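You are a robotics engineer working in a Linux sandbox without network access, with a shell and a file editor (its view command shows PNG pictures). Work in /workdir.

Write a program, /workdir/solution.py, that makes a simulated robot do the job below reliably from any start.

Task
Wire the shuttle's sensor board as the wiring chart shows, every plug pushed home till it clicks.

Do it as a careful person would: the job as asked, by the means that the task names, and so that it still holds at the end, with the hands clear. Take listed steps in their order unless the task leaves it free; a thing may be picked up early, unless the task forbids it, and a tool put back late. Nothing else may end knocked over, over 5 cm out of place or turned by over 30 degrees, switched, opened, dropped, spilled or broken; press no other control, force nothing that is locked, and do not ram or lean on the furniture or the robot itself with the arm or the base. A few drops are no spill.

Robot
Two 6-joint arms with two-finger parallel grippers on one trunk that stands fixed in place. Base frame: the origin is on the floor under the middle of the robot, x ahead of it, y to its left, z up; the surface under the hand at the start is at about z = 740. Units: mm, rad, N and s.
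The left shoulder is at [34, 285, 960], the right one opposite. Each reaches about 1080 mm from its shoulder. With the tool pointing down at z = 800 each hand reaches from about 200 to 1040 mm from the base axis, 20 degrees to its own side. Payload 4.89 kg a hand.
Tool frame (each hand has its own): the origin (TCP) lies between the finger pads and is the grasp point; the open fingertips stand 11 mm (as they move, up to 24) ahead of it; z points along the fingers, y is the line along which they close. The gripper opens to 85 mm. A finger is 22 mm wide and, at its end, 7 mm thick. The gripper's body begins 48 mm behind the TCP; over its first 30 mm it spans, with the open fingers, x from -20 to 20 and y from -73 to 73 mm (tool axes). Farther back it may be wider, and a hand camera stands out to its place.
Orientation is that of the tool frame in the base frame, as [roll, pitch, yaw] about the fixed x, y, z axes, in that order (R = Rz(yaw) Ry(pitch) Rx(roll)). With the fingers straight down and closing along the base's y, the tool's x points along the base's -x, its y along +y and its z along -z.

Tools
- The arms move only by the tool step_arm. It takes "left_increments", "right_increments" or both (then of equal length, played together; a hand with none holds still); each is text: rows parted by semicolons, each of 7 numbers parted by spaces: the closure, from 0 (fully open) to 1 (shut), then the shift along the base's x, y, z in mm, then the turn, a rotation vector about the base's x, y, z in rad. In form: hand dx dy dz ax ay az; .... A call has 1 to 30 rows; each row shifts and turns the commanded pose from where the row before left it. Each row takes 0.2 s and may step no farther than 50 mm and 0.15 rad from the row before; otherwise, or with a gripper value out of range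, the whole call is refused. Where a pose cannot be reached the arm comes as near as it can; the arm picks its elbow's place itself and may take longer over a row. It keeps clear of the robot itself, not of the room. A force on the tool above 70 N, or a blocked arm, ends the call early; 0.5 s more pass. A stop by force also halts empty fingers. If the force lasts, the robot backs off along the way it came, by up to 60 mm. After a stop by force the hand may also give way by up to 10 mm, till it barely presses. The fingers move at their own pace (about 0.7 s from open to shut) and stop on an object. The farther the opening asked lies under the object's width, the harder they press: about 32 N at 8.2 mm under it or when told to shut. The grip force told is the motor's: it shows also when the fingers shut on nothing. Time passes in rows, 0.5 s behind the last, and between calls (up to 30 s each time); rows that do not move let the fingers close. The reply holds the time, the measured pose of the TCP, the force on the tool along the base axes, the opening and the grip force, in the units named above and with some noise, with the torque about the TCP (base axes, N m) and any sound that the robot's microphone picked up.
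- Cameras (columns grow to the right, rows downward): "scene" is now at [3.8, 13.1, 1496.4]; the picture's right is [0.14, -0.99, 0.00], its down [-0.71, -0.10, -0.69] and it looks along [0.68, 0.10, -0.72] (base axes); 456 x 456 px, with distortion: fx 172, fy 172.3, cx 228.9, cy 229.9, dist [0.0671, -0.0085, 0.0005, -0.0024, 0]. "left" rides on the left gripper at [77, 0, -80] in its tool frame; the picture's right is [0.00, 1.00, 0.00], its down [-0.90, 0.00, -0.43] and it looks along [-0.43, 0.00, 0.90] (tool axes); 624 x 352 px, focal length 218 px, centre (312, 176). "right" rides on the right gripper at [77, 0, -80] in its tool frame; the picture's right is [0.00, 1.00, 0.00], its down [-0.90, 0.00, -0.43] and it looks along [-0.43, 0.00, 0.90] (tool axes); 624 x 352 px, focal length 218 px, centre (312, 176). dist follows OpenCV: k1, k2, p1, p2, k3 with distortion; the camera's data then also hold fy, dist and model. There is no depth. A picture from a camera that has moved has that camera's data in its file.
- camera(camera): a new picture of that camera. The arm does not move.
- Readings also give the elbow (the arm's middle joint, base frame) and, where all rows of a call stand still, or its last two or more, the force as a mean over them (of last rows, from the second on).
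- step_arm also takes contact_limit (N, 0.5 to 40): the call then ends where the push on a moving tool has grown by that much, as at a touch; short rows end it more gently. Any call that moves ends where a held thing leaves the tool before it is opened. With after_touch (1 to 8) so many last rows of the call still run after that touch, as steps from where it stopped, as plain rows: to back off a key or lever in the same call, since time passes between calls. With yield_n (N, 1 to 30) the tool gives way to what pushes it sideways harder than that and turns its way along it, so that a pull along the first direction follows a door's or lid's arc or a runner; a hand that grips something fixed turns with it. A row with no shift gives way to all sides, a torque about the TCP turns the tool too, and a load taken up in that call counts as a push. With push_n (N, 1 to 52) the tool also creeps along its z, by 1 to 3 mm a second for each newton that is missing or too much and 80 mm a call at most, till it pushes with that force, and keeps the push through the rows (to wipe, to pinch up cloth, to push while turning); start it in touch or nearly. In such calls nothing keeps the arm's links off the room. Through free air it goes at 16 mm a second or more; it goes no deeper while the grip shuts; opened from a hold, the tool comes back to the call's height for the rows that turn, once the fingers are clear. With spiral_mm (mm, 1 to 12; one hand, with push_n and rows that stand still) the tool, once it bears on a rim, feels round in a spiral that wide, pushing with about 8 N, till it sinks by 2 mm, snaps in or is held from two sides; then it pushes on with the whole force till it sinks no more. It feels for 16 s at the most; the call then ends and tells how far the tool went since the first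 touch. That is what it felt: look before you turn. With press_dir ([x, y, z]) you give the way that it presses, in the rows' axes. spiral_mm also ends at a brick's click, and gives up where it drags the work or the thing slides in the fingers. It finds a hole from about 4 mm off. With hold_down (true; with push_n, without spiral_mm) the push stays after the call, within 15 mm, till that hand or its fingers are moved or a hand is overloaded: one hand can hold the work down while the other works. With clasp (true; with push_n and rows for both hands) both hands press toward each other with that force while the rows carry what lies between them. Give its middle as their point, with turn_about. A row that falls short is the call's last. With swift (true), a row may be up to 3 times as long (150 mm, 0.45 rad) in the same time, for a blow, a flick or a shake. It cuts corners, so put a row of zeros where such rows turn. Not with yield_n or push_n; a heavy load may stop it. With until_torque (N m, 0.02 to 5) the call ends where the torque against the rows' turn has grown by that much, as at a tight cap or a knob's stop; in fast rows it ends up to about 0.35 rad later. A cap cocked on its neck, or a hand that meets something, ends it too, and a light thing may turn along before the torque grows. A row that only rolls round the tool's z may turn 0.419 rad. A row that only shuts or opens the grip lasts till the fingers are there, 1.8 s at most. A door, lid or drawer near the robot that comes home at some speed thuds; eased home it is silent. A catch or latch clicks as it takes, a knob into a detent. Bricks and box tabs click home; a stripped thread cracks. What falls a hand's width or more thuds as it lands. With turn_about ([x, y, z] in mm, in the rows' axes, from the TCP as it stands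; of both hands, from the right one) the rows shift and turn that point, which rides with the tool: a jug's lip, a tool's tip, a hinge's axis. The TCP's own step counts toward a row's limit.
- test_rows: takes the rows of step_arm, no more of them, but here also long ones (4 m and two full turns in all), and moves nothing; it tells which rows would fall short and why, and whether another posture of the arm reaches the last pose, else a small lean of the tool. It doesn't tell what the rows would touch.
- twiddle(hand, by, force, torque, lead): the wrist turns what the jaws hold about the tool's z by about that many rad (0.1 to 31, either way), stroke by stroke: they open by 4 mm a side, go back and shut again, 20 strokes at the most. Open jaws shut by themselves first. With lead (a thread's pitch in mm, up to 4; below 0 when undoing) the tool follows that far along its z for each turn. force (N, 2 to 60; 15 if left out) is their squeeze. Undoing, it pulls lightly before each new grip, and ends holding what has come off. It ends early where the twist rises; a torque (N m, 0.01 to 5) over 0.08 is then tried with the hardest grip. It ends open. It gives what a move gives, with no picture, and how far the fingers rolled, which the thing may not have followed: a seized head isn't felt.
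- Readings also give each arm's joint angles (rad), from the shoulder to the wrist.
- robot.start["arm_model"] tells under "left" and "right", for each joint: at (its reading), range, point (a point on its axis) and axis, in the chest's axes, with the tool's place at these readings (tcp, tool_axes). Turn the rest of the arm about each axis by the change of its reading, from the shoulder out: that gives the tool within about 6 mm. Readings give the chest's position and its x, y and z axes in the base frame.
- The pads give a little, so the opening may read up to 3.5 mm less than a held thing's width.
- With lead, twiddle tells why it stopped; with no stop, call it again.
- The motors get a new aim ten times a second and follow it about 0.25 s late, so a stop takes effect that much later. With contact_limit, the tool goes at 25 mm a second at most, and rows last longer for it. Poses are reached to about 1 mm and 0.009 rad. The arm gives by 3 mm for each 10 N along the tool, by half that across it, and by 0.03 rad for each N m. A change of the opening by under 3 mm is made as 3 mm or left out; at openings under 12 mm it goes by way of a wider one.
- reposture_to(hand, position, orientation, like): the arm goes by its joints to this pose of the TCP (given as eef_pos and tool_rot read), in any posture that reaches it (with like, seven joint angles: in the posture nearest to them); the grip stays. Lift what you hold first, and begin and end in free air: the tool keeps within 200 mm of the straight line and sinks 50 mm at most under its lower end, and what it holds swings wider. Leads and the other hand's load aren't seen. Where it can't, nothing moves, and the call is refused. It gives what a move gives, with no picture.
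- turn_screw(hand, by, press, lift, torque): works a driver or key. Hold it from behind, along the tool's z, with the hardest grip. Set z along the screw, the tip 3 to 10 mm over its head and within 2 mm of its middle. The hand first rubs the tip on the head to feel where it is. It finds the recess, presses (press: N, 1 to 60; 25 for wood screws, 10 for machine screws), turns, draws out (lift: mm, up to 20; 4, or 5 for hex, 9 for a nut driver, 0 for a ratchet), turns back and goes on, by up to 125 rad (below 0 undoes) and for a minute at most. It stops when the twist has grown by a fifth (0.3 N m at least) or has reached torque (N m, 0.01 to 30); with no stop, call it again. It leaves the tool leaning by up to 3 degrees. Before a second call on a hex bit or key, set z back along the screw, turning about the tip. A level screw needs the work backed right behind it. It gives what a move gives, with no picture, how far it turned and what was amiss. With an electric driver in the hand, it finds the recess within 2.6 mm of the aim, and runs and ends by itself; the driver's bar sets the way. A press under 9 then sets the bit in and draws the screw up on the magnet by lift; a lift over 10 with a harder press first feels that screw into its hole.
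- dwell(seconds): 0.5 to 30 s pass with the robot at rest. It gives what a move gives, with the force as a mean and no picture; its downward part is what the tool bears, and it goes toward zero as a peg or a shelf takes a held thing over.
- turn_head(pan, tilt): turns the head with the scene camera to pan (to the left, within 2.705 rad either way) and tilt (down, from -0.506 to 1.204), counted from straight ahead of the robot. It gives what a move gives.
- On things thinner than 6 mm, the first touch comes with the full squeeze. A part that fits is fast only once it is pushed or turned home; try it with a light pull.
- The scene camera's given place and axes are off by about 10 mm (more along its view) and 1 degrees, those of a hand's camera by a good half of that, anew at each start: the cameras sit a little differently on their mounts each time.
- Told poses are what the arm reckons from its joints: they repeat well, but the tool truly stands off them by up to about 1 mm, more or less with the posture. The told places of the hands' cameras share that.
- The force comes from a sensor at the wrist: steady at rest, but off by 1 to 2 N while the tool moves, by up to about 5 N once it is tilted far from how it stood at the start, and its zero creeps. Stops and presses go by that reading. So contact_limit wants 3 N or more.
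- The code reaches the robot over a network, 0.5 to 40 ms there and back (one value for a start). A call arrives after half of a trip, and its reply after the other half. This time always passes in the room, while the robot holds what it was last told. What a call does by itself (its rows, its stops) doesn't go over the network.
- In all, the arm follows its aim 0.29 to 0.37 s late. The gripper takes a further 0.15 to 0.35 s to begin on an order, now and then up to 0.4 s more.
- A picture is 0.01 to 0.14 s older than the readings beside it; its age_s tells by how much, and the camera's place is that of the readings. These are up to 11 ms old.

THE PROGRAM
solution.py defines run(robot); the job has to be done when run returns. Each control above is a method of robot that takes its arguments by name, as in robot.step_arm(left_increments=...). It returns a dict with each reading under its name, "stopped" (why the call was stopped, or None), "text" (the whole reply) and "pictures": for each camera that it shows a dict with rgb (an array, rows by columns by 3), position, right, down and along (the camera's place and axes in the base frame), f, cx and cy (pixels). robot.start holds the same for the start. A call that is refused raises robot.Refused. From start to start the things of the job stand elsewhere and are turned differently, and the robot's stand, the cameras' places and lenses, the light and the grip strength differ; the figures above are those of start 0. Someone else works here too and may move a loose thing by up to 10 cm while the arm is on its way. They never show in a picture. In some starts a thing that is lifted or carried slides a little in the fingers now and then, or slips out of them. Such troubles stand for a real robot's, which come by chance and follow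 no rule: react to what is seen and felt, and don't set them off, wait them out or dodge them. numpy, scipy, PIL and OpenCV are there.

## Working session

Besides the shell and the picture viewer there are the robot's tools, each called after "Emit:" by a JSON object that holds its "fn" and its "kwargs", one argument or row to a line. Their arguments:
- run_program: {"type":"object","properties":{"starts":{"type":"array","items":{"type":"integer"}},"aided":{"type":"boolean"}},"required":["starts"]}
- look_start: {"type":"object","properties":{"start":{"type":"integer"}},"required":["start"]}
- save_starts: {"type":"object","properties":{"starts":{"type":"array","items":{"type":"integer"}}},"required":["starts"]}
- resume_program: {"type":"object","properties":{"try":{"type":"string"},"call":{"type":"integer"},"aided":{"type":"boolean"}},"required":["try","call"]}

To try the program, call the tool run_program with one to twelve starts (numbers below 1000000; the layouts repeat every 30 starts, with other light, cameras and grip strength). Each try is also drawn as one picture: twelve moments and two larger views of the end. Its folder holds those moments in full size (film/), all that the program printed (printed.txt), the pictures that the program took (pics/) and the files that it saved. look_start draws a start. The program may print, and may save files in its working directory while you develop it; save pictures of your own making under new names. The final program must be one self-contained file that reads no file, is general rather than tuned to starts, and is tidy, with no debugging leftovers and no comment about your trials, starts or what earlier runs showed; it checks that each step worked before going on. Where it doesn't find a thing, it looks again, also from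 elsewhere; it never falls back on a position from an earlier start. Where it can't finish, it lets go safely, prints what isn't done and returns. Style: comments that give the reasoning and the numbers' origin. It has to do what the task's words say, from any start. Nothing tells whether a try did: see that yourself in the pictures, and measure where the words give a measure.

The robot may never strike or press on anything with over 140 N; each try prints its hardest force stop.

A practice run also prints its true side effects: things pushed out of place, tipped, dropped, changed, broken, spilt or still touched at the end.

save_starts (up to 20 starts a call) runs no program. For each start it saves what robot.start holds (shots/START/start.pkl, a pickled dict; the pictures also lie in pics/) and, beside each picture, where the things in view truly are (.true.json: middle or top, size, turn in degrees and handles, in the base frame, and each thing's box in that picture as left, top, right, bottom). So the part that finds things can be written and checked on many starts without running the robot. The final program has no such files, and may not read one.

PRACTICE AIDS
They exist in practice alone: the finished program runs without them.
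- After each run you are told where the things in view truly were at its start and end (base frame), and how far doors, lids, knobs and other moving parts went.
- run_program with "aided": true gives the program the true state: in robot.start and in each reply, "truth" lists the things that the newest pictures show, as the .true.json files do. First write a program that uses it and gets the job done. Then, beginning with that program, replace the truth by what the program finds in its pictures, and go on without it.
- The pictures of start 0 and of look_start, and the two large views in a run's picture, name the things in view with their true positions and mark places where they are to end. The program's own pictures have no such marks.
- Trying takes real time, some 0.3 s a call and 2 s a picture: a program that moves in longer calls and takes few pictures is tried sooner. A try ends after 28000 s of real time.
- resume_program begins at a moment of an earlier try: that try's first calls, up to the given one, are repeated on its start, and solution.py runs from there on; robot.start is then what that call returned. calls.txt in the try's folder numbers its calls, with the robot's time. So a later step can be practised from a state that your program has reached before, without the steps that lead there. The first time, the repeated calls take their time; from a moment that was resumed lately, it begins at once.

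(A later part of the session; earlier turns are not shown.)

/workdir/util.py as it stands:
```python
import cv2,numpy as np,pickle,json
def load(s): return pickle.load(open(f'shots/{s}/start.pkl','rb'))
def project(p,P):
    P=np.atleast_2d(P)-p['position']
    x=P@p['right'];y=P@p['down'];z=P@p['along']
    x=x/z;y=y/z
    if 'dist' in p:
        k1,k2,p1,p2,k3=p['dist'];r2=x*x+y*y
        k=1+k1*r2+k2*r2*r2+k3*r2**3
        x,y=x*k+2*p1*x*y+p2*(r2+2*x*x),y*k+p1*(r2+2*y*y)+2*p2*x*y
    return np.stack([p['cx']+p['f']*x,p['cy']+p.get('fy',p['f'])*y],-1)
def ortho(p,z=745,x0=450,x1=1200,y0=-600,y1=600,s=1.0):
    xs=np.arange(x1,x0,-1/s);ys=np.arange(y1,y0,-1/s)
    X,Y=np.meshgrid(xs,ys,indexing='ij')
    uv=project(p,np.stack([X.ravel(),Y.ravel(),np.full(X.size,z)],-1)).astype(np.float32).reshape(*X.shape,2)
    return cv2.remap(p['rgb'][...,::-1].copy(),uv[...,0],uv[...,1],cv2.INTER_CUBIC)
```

View /workdir/view/c0.png

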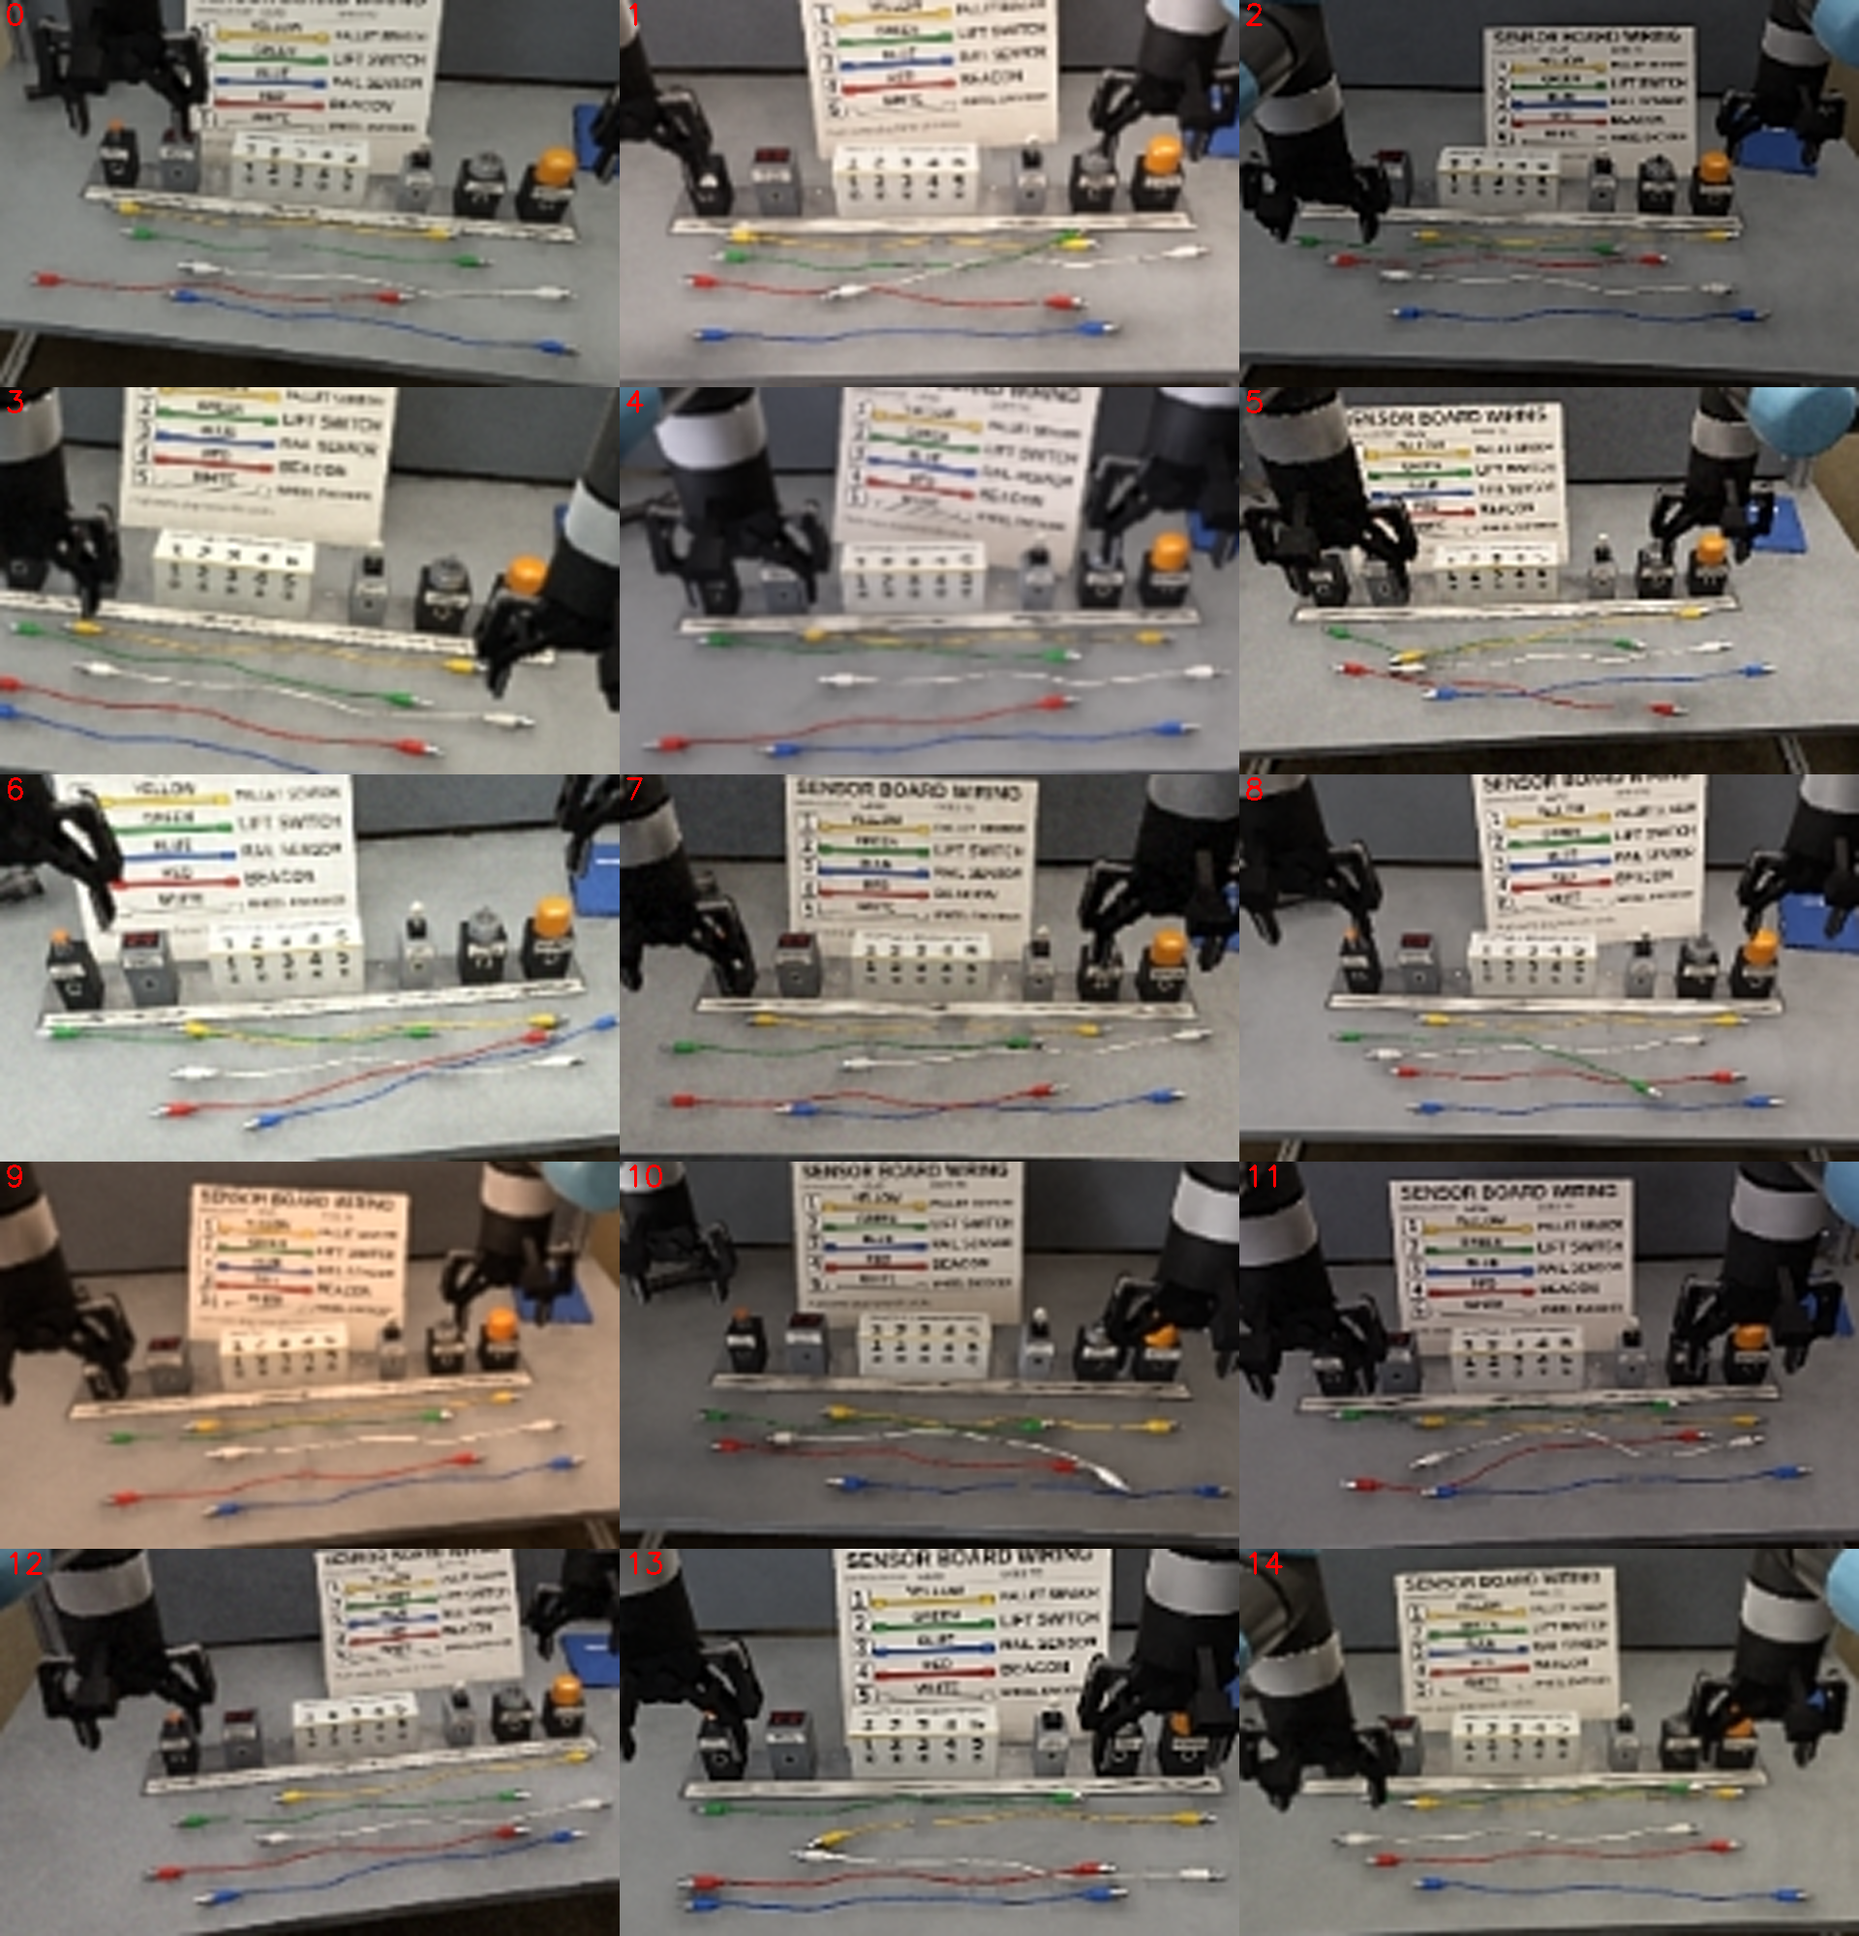

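View /workdir/view/c1.png

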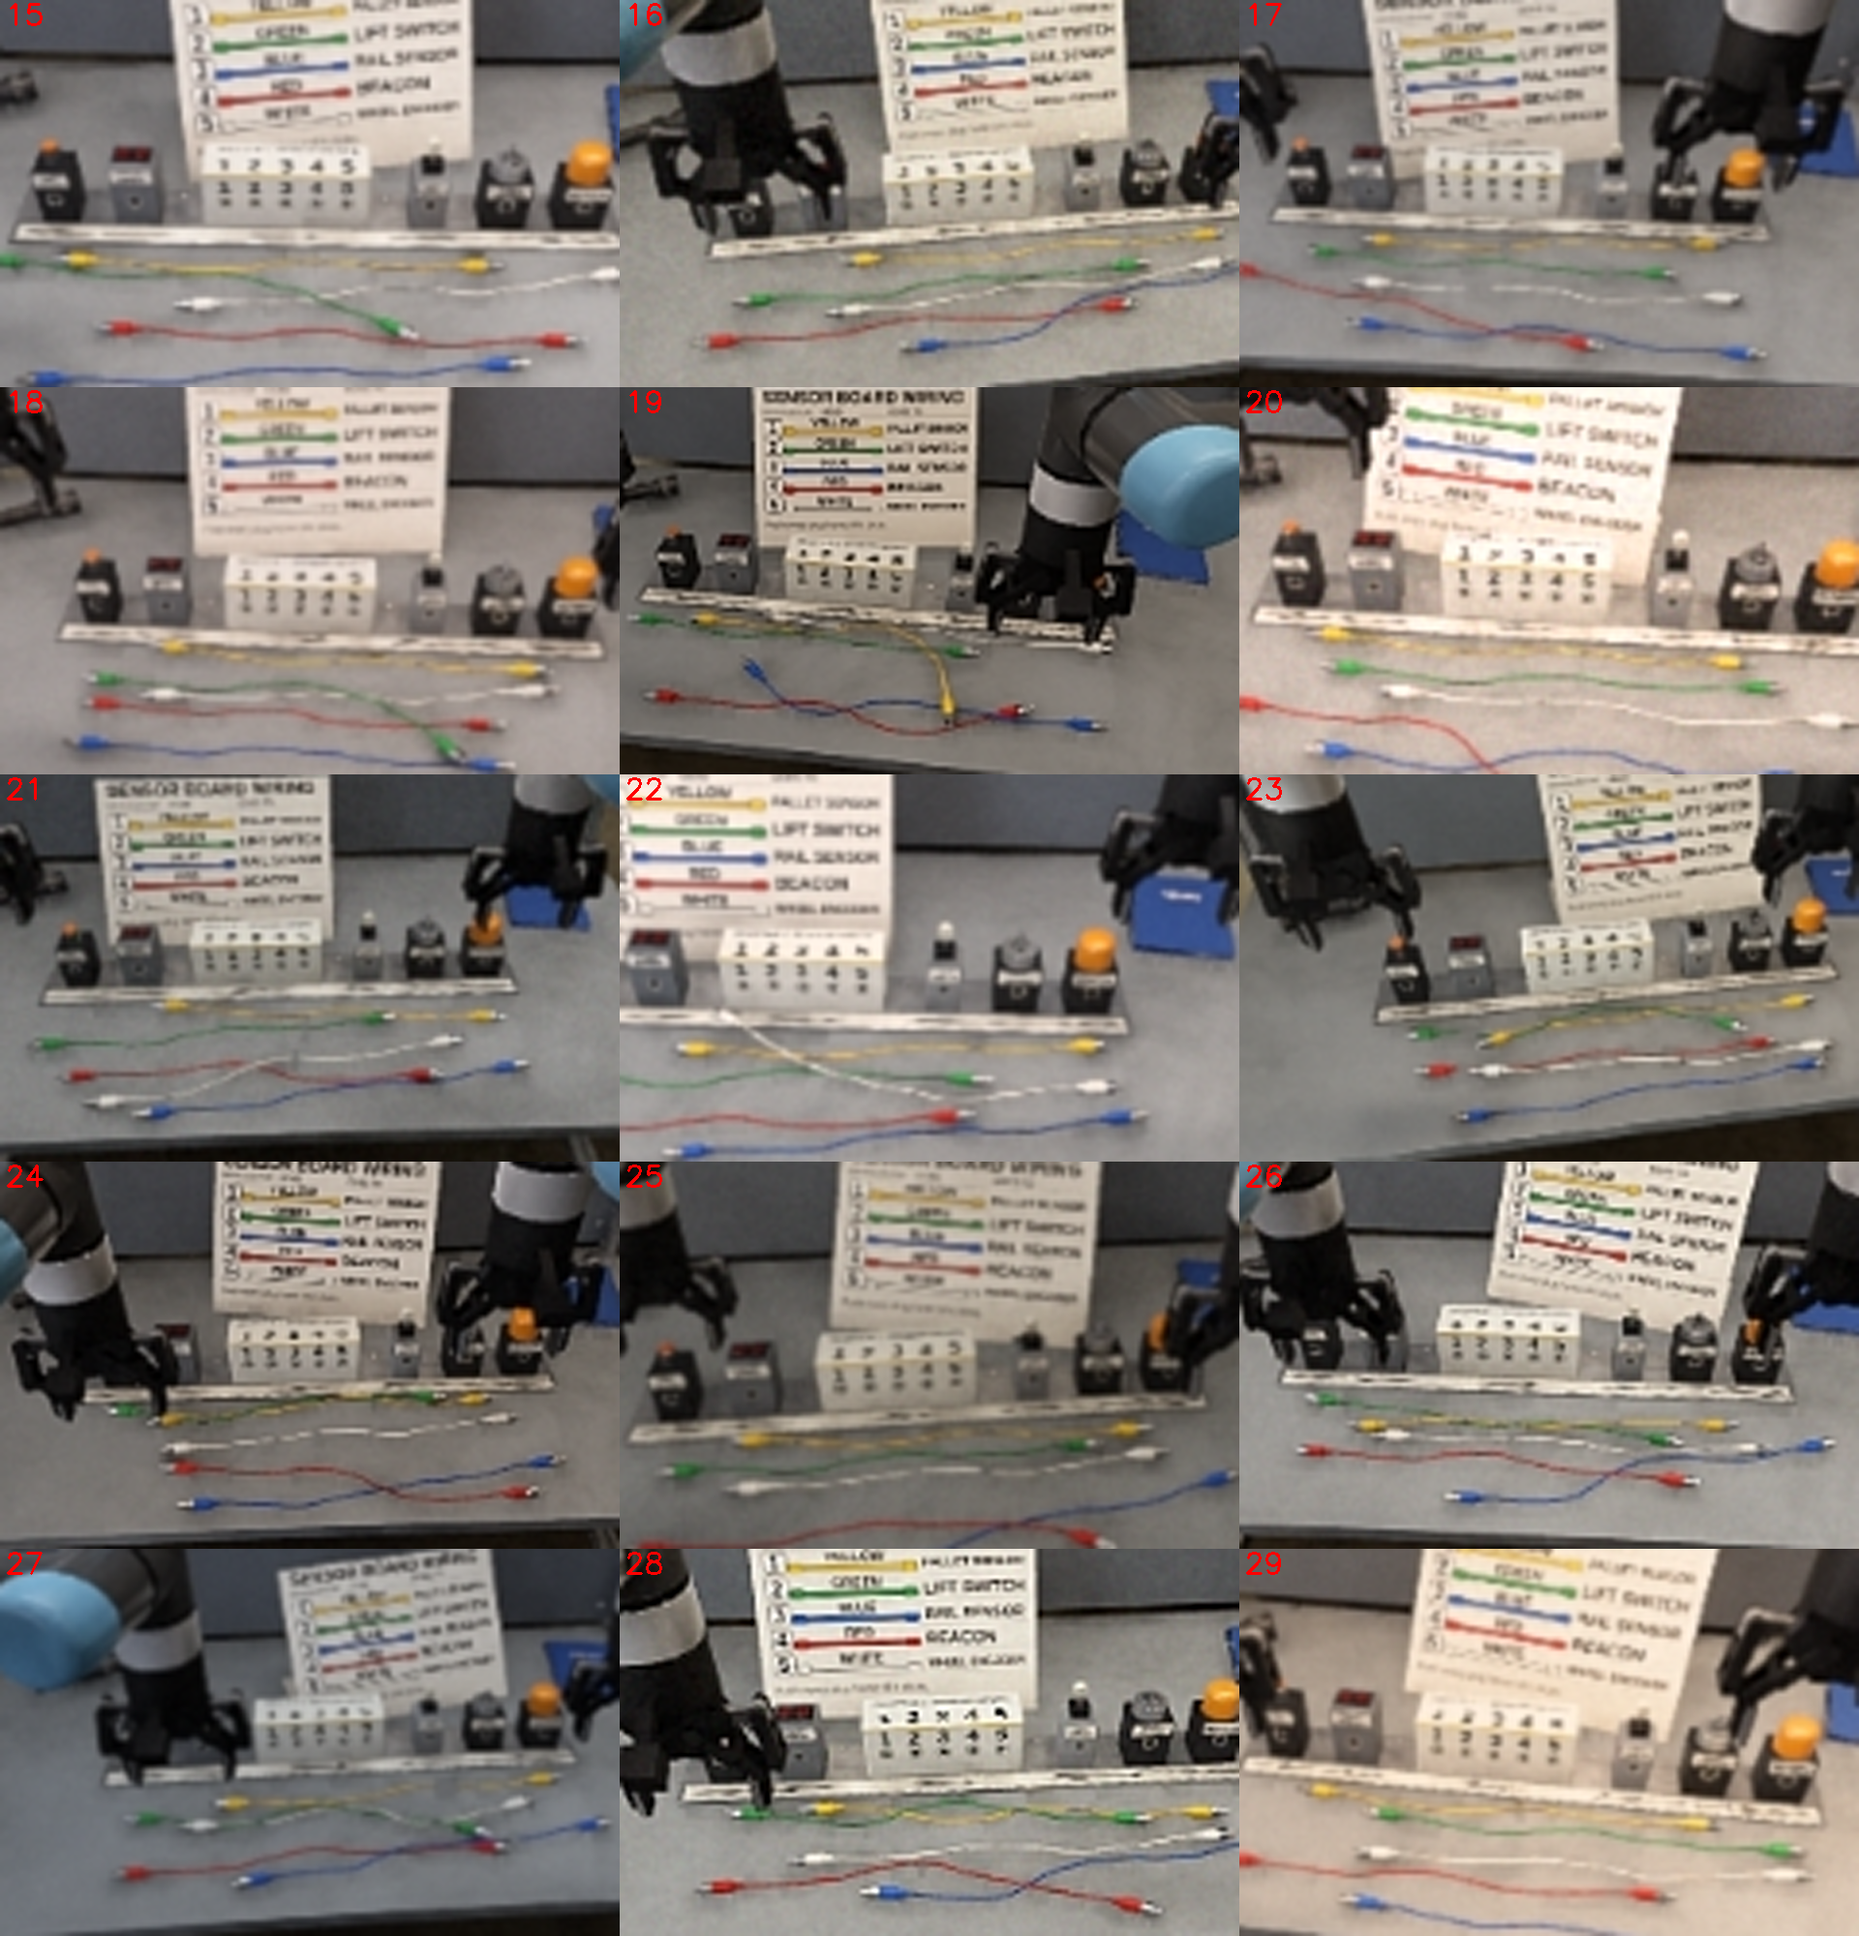

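```bash
cd /workdir && cat > base.py <<'E'
import numpy as np, cv2, pickle
from scipy.spatial.transform import Rotation as Rot
DOWN=np.diag([-1.,1,-1])
def Rz(a): return Rot.from_rotvec([0,0,a]).as_matrix()
def Ry(a): return Rot.from_rotvec([0,a,0]).as_matrix()
def Rx(a): return Rot.from_rotvec([a,0,0]).as_matrix()
class Bot:
    def __init__(s,robot):
        s.r=robot;s.last=robot.start;s.grip={'left':0.,'right':0.};s.n=0
    def pose(s,h):
        return np.array(s.last[h+'_eef_pos']),Rot.from_euler('xyz',s.last[h+'_tool_rot']).as_matrix()
    def step(s,h,rows,**k):
        t=';'.join(' '.join('%.4f'%v for v in r) for r in rows)
        s.last=s.r.step_arm(**{h+'_increments':t},**k);return s.last
    def move(s,h,p,R=None,g=None,mm=40,rad=.13,**k):
        p0,R0=s.pose(h)
        if g is not None: s.grip[h]=g
        if R is None: R=R0
        d=np.array(p,float)-p0;w=Rot.from_matrix(R@R0.T).as_rotvec()
        n=int(max(1,np.ceil(np.linalg.norm(d)/mm),np.ceil(np.linalg.norm(w)/rad)))
        rows=[[s.grip[h],*(d/n),*(w/n)]]*n
        for i in range(0,n,30):
            r=s.step(h,rows[i:i+30],**k)
            if r['stopped']: break
        p1,R1=s.pose(h)
        print('move',h,np.round(p,1),'err',np.round(p1-p,1),np.round(Rot.from_matrix(R1@R.T).as_rotvec(),3),r['stopped'],'F',r[h+'_contact_force'],'w',r[h+'_width'],'t',r['time'])
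        return r
    def pic(s,c,name=None):
        r=s.r.camera(camera=c);p=r['pictures'][c]
        p['tcp']=s.pose(c) if c!='scene' else None
        p['truth']=r.get('truth')
        pickle.dump(p,open(f'p{s.n:02d}_{name or c}.pkl','wb'));s.n+=1
        return p
E
cat base.py > solution.py; cat >> solution.py <<'E'
def run(robot):
    b=Bot(robot)
    print(robot.start.get('truth'))
    r=b.move('right',[600,-350,1060],DOWN)
    print(r.keys(), r['pictures'].keys(), r['text'])
    b.move('left',[750,50,950],DOWN@np.eye(3))
    b.pic('left')
    b.move('left',[800,50,900],Ry(-.5)@DOWN)
    b.pic('left')
    b.move('left',[850,50,950],Ry(-.9)@DOWN)
    b.pic('left')
    b.move('left',[850,50,810],Ry(-.5)@DOWN)
    b.pic('left')
    b.move('left',[850,280,810],Ry(-.5)@DOWN)
    b.pic('left')
    b.move('left',[783,287,850],Rz(np.pi/2)@DOWN)
    b.pic('left')
    b.move('left',[783,287,775],Rz(np.pi/2)@DOWN)
    b.pic('left')
    b.move('left',[800,287,780],DOWN)
    b.pic('left')
    b.move('left',[783,330,780],Rz(-np.pi/2)@DOWN)
    b.pic('left')
    b.move('left',[600,350,1000],DOWN)
    b.move('right',[750,-200,900],DOWN)
    b.move('right',[850,-200,810],Ry(-.5)@DOWN)
    b.pic('right')
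    b.move('right',[600,-350,1060],DOWN)
E
```

```text
(no output)
```

Emit:
{"fn": "run_program", "kwargs": {
  "starts": [0],
  "aided": true
}}

```text
start 0: the program ran to its end; ended at 31 s after 24 calls; force stops 0; side effects: none; picture: runs/004_start0/film.png
truly, at the start (base frame, mm): blue lead middle [646.0, -72.0, 743.0]; blue plug middle [658.0, 191.0, 748.0], turned 175.0 degrees; blue plug middle [635.0, -334.0, 748.0], turned 0.0 degrees; yellow lead middle [844.0, 63.0, 743.0]; yellow plug middle [843.0, 326.0, 748.0], turned 178.0 degrees; yellow plug middle [846.0, -200.0, 748.0], turned 3.0 degrees; green lead middle [786.0, 24.0, 743.0]; green plug middle [783.0, 287.0, 748.0], turned 178.0 degrees; green plug middle [790.0, -239.0, 748.0], turned 3.0 degrees; white lead middle [727.0, -85.0, 743.0]; white plug middle [719.0, 178.0, 748.0], turned 179.0 degrees; white plug middle [737.0, -347.0, 748.0], turned 5.0 degrees; red lead middle [679.0, 143.0, 743.0]; red plug middle [663.0, 405.0, 748.0], turned -179.0 degrees; red plug middle [697.0, -119.0, 748.0], turned 6.0 degrees
truly, at the end (base frame, mm): blue lead middle [646.0, -72.0, 743.0]; blue plug middle [658.0, 191.0, 748.0], turned 175.0 degrees; blue plug middle [635.0, -334.0, 748.0], turned 0.0 degrees; yellow lead middle [844.0, 63.0, 743.0]; yellow plug middle [843.0, 326.0, 748.0], turned 178.0 degrees; yellow plug middle [846.0, -200.0, 748.0], turned 3.0 degrees; green lead middle [786.0, 24.0, 743.0]; green plug middle [783.0, 287.0, 748.0], turned 178.0 degrees; green plug middle [790.0, -239.0, 748.0], turned 3.0 degrees; white lead middle [727.0, -85.0, 743.0]; white plug middle [719.0, 178.0, 748.0], turned 179.0 degrees; white plug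 middle [737.0, -347.0, 748.0], turned 5.0 degrees; red lead middle [679.0, 143.0, 743.0]; red plug middle [663.0, 405.0, 748.0], turned -179.0 degrees; red plug middle [697.0, -119.0, 748.0], turned 6.0 degrees
force', 'left_joint angles', 'left_elbow', 'right_eef_pos', 'right_tool_rot', 'right_contact_force', 'right_torque', 'right_width', 'right_grasp_force', 'right_joint angles', 'right_elbow', "right joints allow a turn about the tool's z of", 'chest position', 'chest axes', 'head pan, tilt', 'truth', 'pictures']) dict_keys([]) time: 1.5
left_eef_pos: [526.5, 192.4, 1126.4]
left_tool_rot: [-3.141, 0.0, -3.141]
left_contact_force: [0.1, -0.1, 0.2]
left_torque: [0.02, 0.01, -0.01]
left_width: 85.1
left_grasp_force: 0.1
left_joint angles: [0.194, 0.023, 0.0, 1.59, 1.613, 1.571, 0.192]
left_elbow: [68.1, 411.1, 1385.1]
right_eef_pos: [599.9, -349.9, 1059.9]
right_tool_rot: [-3.14, 0.0, 3.142]
right_contact_force: [0.1, 0.0, 0.9]
right_torque: [-0.01, 0.01, 0.01]
right_width: 85.1
right_grasp_force: 0.1
right_joint angles: [-0.119, 0.105, 0.0, 1.674, 1.778, 1.573, -0.119]
right_elbow: [105.0, -417.9, 1382.8]
right joints allow a turn about the tool's z of: [3.142, -2.793]
chest position: [-0.1, -0.0, 959.8]
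chest axes: [[1.0, 0.0, 0.0], [0.0, 1.0, 0.0], [0.0, 0.0, 1.0]]
head pan, tilt: [0.145, 0.806]
move left [750  50 950] err [-0.3 -0.8 -0.3] [ 0.002  0.002 -0.002] None F [-0.7, 0.1, -0.1] w 85.1 t 3.8
move left [800  50 900] err [-0.4  0.7  0. ] [ 0.001 -0.003 -0.001] None F [-1.1, -0.4, -2.2] w 85.1 t 5.3
move left [850  50 950] err [0.4 0.1 0.4] [-0.005  0.001 -0.002] None F [-0.3, -1.1, -5.0] w 85.1 t 6.8
move left [850  50 810] err [-0.3 -0.4  0. ] [ 0.005 -0.001  0.001] None F [-0.1, 0.1, -2.4] w 85.1 t 8.3
move left [850 280 810] err [ 0.5 -0.2 -0.4] [ 0.003 -0.001  0.   ] None F [-0.4, -0.2, -2.8] w 85.1 t 10.2
move left [783 287 850] err [-0.2  0.6  0. ] [-0.002 -0.004  0.007] None F [0.2, 0.3, 0.2] w 85.1 t 13.5
move left [783 287 775] err [ 0.2  1.  -0.3] [-0.002  0.    -0.005] None F [-0.2, 0.1, 0.6] w 85.1 t 14.6
move left [800 287 780] err [ 0.  -0.8  0. ] [-0.002 -0.004 -0.002] None F [-0.6, 0.1, -0.2] w 85.1 t 17.9
move left [783 330 780] err [0.5 0.5 0.3] [ 0.    -0.006  0.003] None F [-0.1, -0.3, 0.2] w 85.1 t 21.2
move left [ 600  350 1000] err [-0.1 -0.6 -0.5] [-0.007  0.    -0.002] None F [0.1, -0.4, -0.3] w 85.1 t 24.5
move right [ 750 -200  900] err [-0.4 -0.3  0.1] [-0.002  0.002  0.   ] None F [0.1, -0.4, 0.9] w 85.1 t 26.7
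move right [ 850 -200  810] err [-0.4  0.4 -0.1] [ 0.003 -0.003  0.001] None F [-0.4, -0.3, 1.2] w 85.1 t 28.1
move right [ 600 -350 1060] err [0.  0.3 0.4] [-0.002 -0.005 -0.   ] None F [0.3, 0.5, 0.7] w 85.1 t 31.1
```

```bash
cd /workdir && ls runs/004_start0 runs/004_start0/pics && python3 -c "
import cv2,glob,pickle,numpy as np
fs=sorted(glob.glob('runs/004_start0/p*.pkl'))
ims=[cv2.rotate(pickle.load(open(f,'rb'))['rgb'][...,::-1].copy(),cv2.ROTATE_180) for f in fs]
print(fs)
cv2.imwrite('view/a.png',np.vstack([np.hstack(ims[i:i+2]) for i in range(0,10,2)]))
"
```

```text
runs/004_start0:
calls.txt
film
film.png
p00_left.pkl
p01_left.pkl
p02_left.pkl
p03_left.pkl
p04_left.pkl
p05_left.pkl
p06_left.pkl
p07_left.pkl
p08_left.pkl
p09_right.pkl
pics
printed.txt
solution.py

runs/004_start0/pics:
000_left.json
000_left.png
000_right.json
000_right.png
000_scene.json
000_scene.png
003_left.json
003_left.png
006_left.json
006_left.png
008_left.json
008_left.png
010_left.json
010_left.png
012_left.json
012_left.png
015_left.json
015_left.png
017_left.json
017_left.png
019_left.json
019_left.png
022_left.json
022_left.png
027_right.json
027_right.png
['runs/004_start0/p00_left.pkl', 'runs/004_start0/p01_left.pkl', 'runs/004_start0/p02_left.pkl', 'runs/004_start0/p03_left.pkl', 'runs/004_start0/p04_left.pkl', 'runs/004_start0/p05_left.pkl', 'runs/004_start0/p06_left.pkl', 'runs/004_start0/p07_left.pkl', 'runs/004_start0/p08_left.pkl', 'runs/004_start0/p09_right.pkl']
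```

View /workdir/view/a.png

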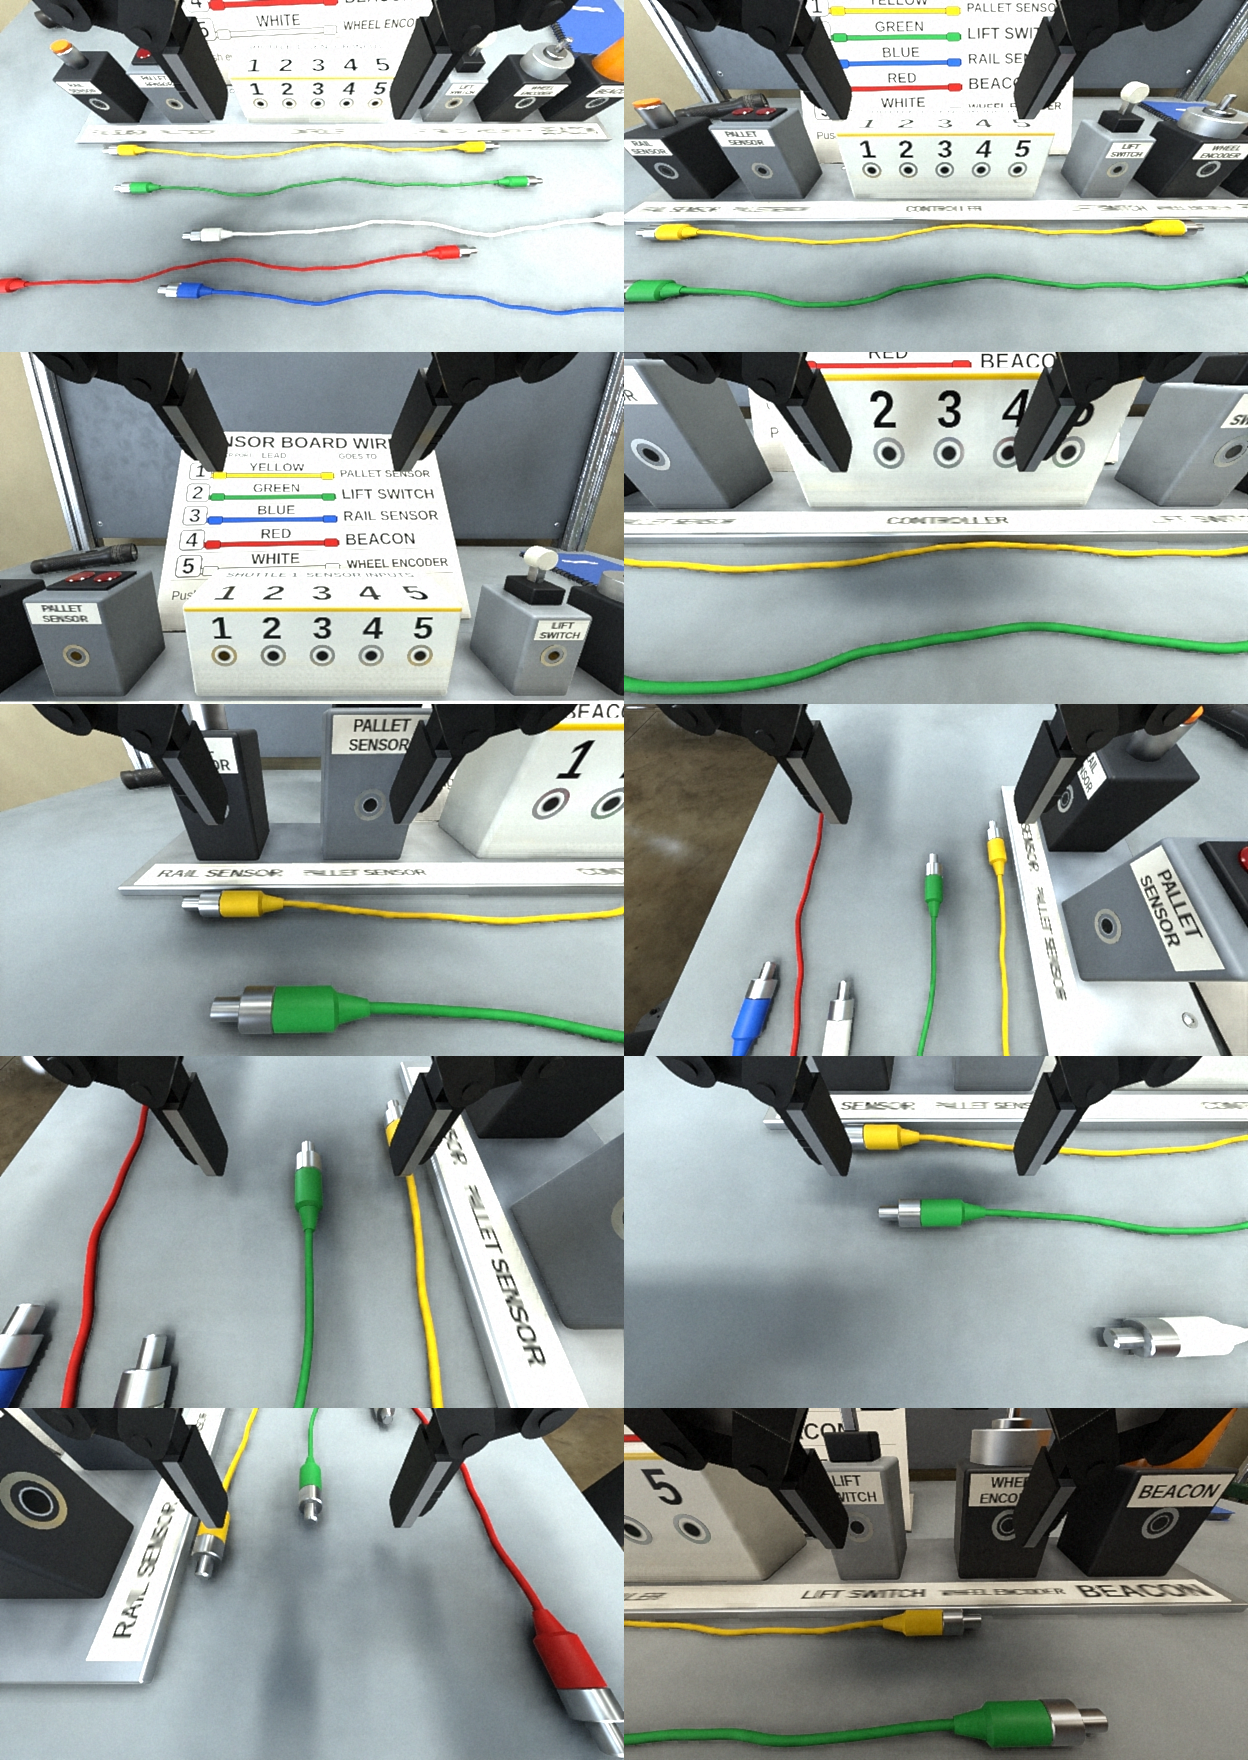

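```bash
cd /workdir && cat >> util.py <<'E'
def ray(p,uv):
    uv=np.atleast_2d(uv).astype(float)
    d=p['along']+((uv[:,0]-p['cx'])/p['f'])[:,None]*p['right']+((uv[:,1]-p['cy'])/p['f'])[:,None]*p['down']
    return d/np.linalg.norm(d,axis=1)[:,None]
def tri(obs):
    A=np.zeros((3,3));b=np.zeros(3)
    for p,uv in obs:
        d=ray(p,uv)[0];M=np.eye(3)-np.outer(d,d);A+=M;b+=M@p['position']
    X=np.linalg.solve(A,b)
    return X,[np.round(project(p,X)[0]-uv,1) for p,uv in obs]
def plane(p,o,u,v,nu,nv,s):
    a=np.arange(nu[0],nu[1],1/s);b=np.arange(nv[0],nv[1],1/s)
    P=np.array(o)+a[None,:,None]*np.array(u)+b[:,None,None]*np.array(v)
    uv=project(p,P.reshape(-1,3)).astype(np.float32).reshape(len(b),len(a),2)
    return cv2.remap(p['rgb'][...,::-1].copy(),uv[...,0],uv[...,1],cv2.INTER_CUBIC)
E
python3 -c "
from util import *
import glob
P=[pickle.load(open(f,'rb')) for f in sorted(glob.glob('runs/004_start0/p*.pkl'))]
def uv(i,x,y): return (P[i],np.array([623-(x-624*(i%2)),351-(y-352*(i//2))]))
print('s1',tri([uv(0,261,104),uv(1,872,171),uv(2,224,656),uv(4,550,803)]))
print('s2',tri([uv(0,289,104),uv(1,908,171),uv(2,273,656),uv(3,889,453)]))
print('s3',tri([uv(0,318,104),uv(1,944,171),uv(2,322,656),uv(3,948,453)]))
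print('s5',tri([uv(0,376,104),uv(1,1017,171),uv(2,420,656),uv(3,1067,453)]))
print('pallet',tri([uv(0,175,104),uv(1,762,171),uv(2,76,656),uv(3,650,453),uv(4,370,804),uv(5,1107,926)]))
print('rail',tri([uv(0,99,104),uv(1,666,171),uv(5,1067,802),uv(8,35,1497)]))
print('lift',tri([uv(0,455,104),uv(1,1118,171),uv(2,553,656),uv(3,1230,453)]))
print('wheel',tri([uv(0,530,104),uv(1,1210,171)]))
print('R: 5, lift, wheel, beacon')
for q in (uv(9,690,1529),uv(9,860,1528),uv(9,1008,1526),uv(9,1158,1524)):
    d=ray(*q)[0];print(q[0]['position']+d*(925-q[0]['position'][0])/d[0])
a=plane(P[4],[783,287,748],[0,-1,0],[-1,0,0],(-50,50),(-20,20),10)
b=plane(P[6],[783,287,748],[0,-1,0],[-1,0,0],(-50,50),(-20,20),10)
c=cv2.resize(cv2.rotate(P[3]['rgb'][...,::-1].copy(),cv2.ROTATE_180)[60:140,220:420],None,fx=5,fy=5,interpolation=cv2.INTER_CUBIC)
cv2.imwrite('view/a.png',np.vstack([a,b,c]))
from scipy.spatial.transform import Rotation as Rot
for p in P:
    t,R=p['tcp'];print(np.round(R.T@(p['position']-t),2),np.round(R.T@p['right'],4),np.round(R.T@p['along'],4))
"
```

```text
s1 (array([890.77148145, 120.49403167, 797.21383894]), [array([ 0.7, -0.5]), array([0.2, 0.7]), array([-1.2,  2.4]), array([-1. , -2.7])])
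s2 (array([889.30697988,  80.67336802, 797.81568434]), [array([ 0.2, -0.9]), array([0.1, 0.4]), array([-0.2,  1.4]), array([-0.4, -0.4])])
s3 (array([889.71835529,  41.00193029, 797.52017418]), [array([ 0.6, -0.8]), array([-0.2,  0.4]), array([0.2, 1.4]), array([-1.1, -0.5])])
s5 (array([891.22147714, -39.82235074, 796.49164442]), [array([ 0.7, -0.5]), array([-0.3,  0.4]), array([1. , 1.4]), array([-1.9, -1. ])])
pallet (array([890.205789  , 241.40233038, 797.12868333]), [array([ 1.8, -1. ]), array([0.6, 0.3]), array([-0.9,  2.2]), array([-0.4, -1.6]), array([-0. , -2.3]), array([-4.7, -3.8])])
rail (array([888.69696339, 342.77526377, 798.7990755 ]), [array([ 0.4, -1. ]), array([-0.2,  0.8]), array([-1.3, -0.2]), array([-1. , -0.6])])
lift (array([ 892.13226719, -151.57497126,  795.84639769]), [array([ 0.1, -0.2]), array([0.6, 0.4]), array([1.3, 1.2]), array([-2.9, -1.2])])
wheel (array([ 895.83670014, -261.4877379 ,  792.42741569]), [array([0.1, 0.2]), array([-0.3, -0.2])])
R: 5, lift, wheel, beacon
[925.          13.76523715 769.79357312]
[ 925.         -134.33836143  770.58779512]
[ 925.         -262.1915989   772.28667675]
[ 925.         -390.14555428  773.96284078]
[ 77.56   1.3  -79.84] [-5.0e-04  1.0e+00  2.1e-03] [-0.4291 -0.0021  0.9032]
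[ 77.3    0.78 -80.65] [2.0e-04 1.0e+00 1.8e-03] [-0.4287 -0.0015  0.9034]
[ 77.35   1.02 -80.57] [5.0e-04 1.0e+00 1.9e-03] [-0.4286 -0.0014  0.9035]
[ 77.51   0.88 -80.18] [7.0e-04 1.0e+00 2.3e-03] [-0.429  -0.0018  0.9033]
[ 77.19   1.02 -80.57] [6.e-04 1.e+00 2.e-03] [-0.4288 -0.0015  0.9034]
[ 75.86   0.53 -80.15] [-8.0e-04  1.0e+00 -1.8e-03] [-0.4292  0.0013  0.9032]
[ 76.06   0.54 -80.05] [-0.0014  1.     -0.0018] [-0.4291  0.001   0.9033]
[ 77.48   0.95 -80.11] [-3.0e-04  1.0e+00  1.9e-03] [-0.429  -0.0018  0.9033]
[ 78.   -0.4 -79.7] [-7.0e-04  1.0e+00  2.1e-03] [-0.4323 -0.0022  0.9017]
[ 77.03   0.22 -79.48] [9.0e-04 1.0e+00 1.7e-03] [-0.429  -0.0013  0.9034]
```

View /workdir/view/a.png

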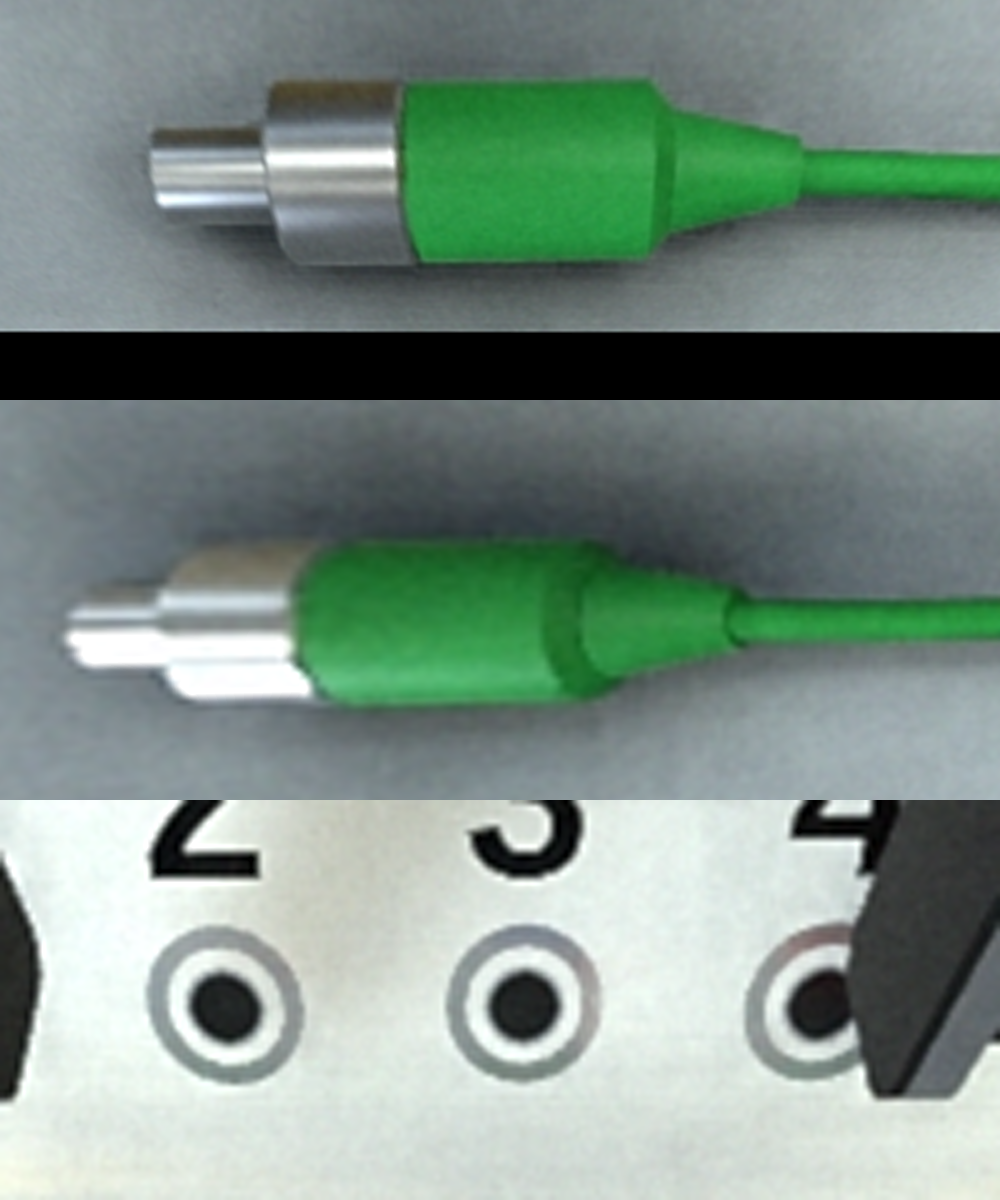

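```bash
cd /workdir; pip list 2>/dev/null | head -40; cat > t1.py <<'E'
from util import *
import glob
from scipy.optimize import least_squares
from scipy.spatial.transform import Rotation as Rot
P=[pickle.load(open(f,'rb')) for f in sorted(glob.glob('runs/004_start0/p*.pkl'))]
def uv(i,x,y): return (i,np.array([623.-(x-624*(i%2)),351-(y-352*(i//2))]))
obs={'s1':[uv(0,261,104),uv(1,872,171),uv(2,224,656),uv(4,550,803)],
's2':[uv(0,289,104),uv(1,908,171),uv(2,273,656),uv(3,889,453)],
's3':[uv(0,318,104),uv(1,944,171),uv(2,322,656),uv(3,948,453)],
's4':[uv(0,347,104),uv(1,980,171),uv(2,371,656)],
's5':[uv(0,376,104),uv(1,1017,171),uv(2,420,656),uv(3,1067,453)],
'pallet':[uv(0,175,104),uv(1,762,171),uv(2,76,656),uv(3,650,453),uv(4,370,804),uv(5,1107,926)],
'rail':[uv(0,99,104),uv(1,666,171),uv(5,1067,802),uv(8,35,1497)],
'lift':[uv(0,455,104),uv(1,1118,171),uv(2,553,656),uv(3,1230,453)],
'wheel':[uv(0,530,104),uv(1,1210,171)]}
S=4
yy,xx=np.mgrid[-12*S:12*S+1,-12*S:12*S+1]/S;rr=np.hypot(xx,yy)+1e-6
def refine(p,u):
    d=ray(p,u)[0];c=p['position']+d*(890-p['position'][0])/d[0]
    im=plane(p,c,[0,-1,0],[0,0,-1],(-18,18.01),(-18,18.01),S)
    g=cv2.GaussianBlur(im.astype(np.float32).mean(2),(0,0),1.5)
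    gx=cv2.Sobel(g,-1,1,0);gy=cv2.Sobel(g,-1,0,1);m=np.hypot(gx,gy)+1e-3
    z=((gx+1j*gy)/m)**2*np.sqrt(m)
    w=sum(np.exp(-(rr-r)**2/.5)/r for r in (4.5,7.2,10));k=w*((xx+1j*yy)/rr)**2
    sc=cv2.filter2D(z.real,-1,k.real)+cv2.filter2D(z.imag,-1,k.imag)
    sc=cv2.resize(sc[13*S:23*S+1,13*S:23*S+1],None,fx=5,fy=5,interpolation=cv2.INTER_CUBIC)
    j,i=np.unravel_index(sc.argmax(),sc.shape);a=((i+.5)/5-.5)/S-5;b=((j+.5)/5-.5)/S-5
    c=c+[0,-a,-b]
    return project(p,c)[0],plane(p,c,[0,-1,0],[0,0,-1],(-15,15),(-15,15),S)
ims=[];O=[]
for k,(n,o) in enumerate(obs.items()):
    for i,u in o:
        v,im=refine(P[i],u);O.append((k,i,v));ims.append(im)
while len(ims)%9: ims.append(ims[0]*0)
cv2.imwrite('view/a.png',np.vstack([np.hstack(ims[i:i+9]) for i in range(0,len(ims),9)]))
def cam(p,x):
    A=np.stack([p['right'],p['down'],p['along']],1);q=dict(p);q['position']=p['position']+A@x[:3]
    A=A@Rot.from_rotvec(x[3:6]).as_matrix();q['right'],q['down'],q['along']=A.T;q['cx']=311.5;q['cy']=175.5;return q
X0=np.array([tri([(P[i],u) for i,u in o])[0] for o in obs.values()])
def res(x):
    X=x[6:].reshape(-1,3)
    return np.concatenate([project(cam(P[i],x),X[k])[0]-v for k,i,v in O]+[x[:3]/5*.3,x[3:6]/.01*.3])
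r=least_squares(res,np.r_[np.zeros(6),X0.ravel()])
np.set_printoptions(precision=4,suppress=True)
print(r.x[:6]);print(r.x[6:].reshape(-1,3).round(1));print(r.fun.std(),np.abs(r.fun).max())
print(np.sqrt(np.diag(np.linalg.inv(r.jac.T@r.jac)))[:9]*.3)
E
python3 t1.py
```

```text
[-1.7569 -5.1329  2.509   0.0029 -0.0004  0.0026]
[[ 890.   119.7  792.1]
 [ 890.3   79.9  791.7]
 [ 890.3   39.8  791.7]
 [ 890.    -0.3  792.1]
 [ 890.7  -40.7  791.5]
 [ 890.   240.   791.7]
 [ 890.4  345.1  791.5]
 [ 890.4 -151.2  791.6]
 [ 900.2 -267.9  784.4]]
0.20317177029972588 0.895651005420433
[0.1922 0.236  0.1537 0.0008 0.0007 0.0005 0.2105 0.2147 0.2438]
```

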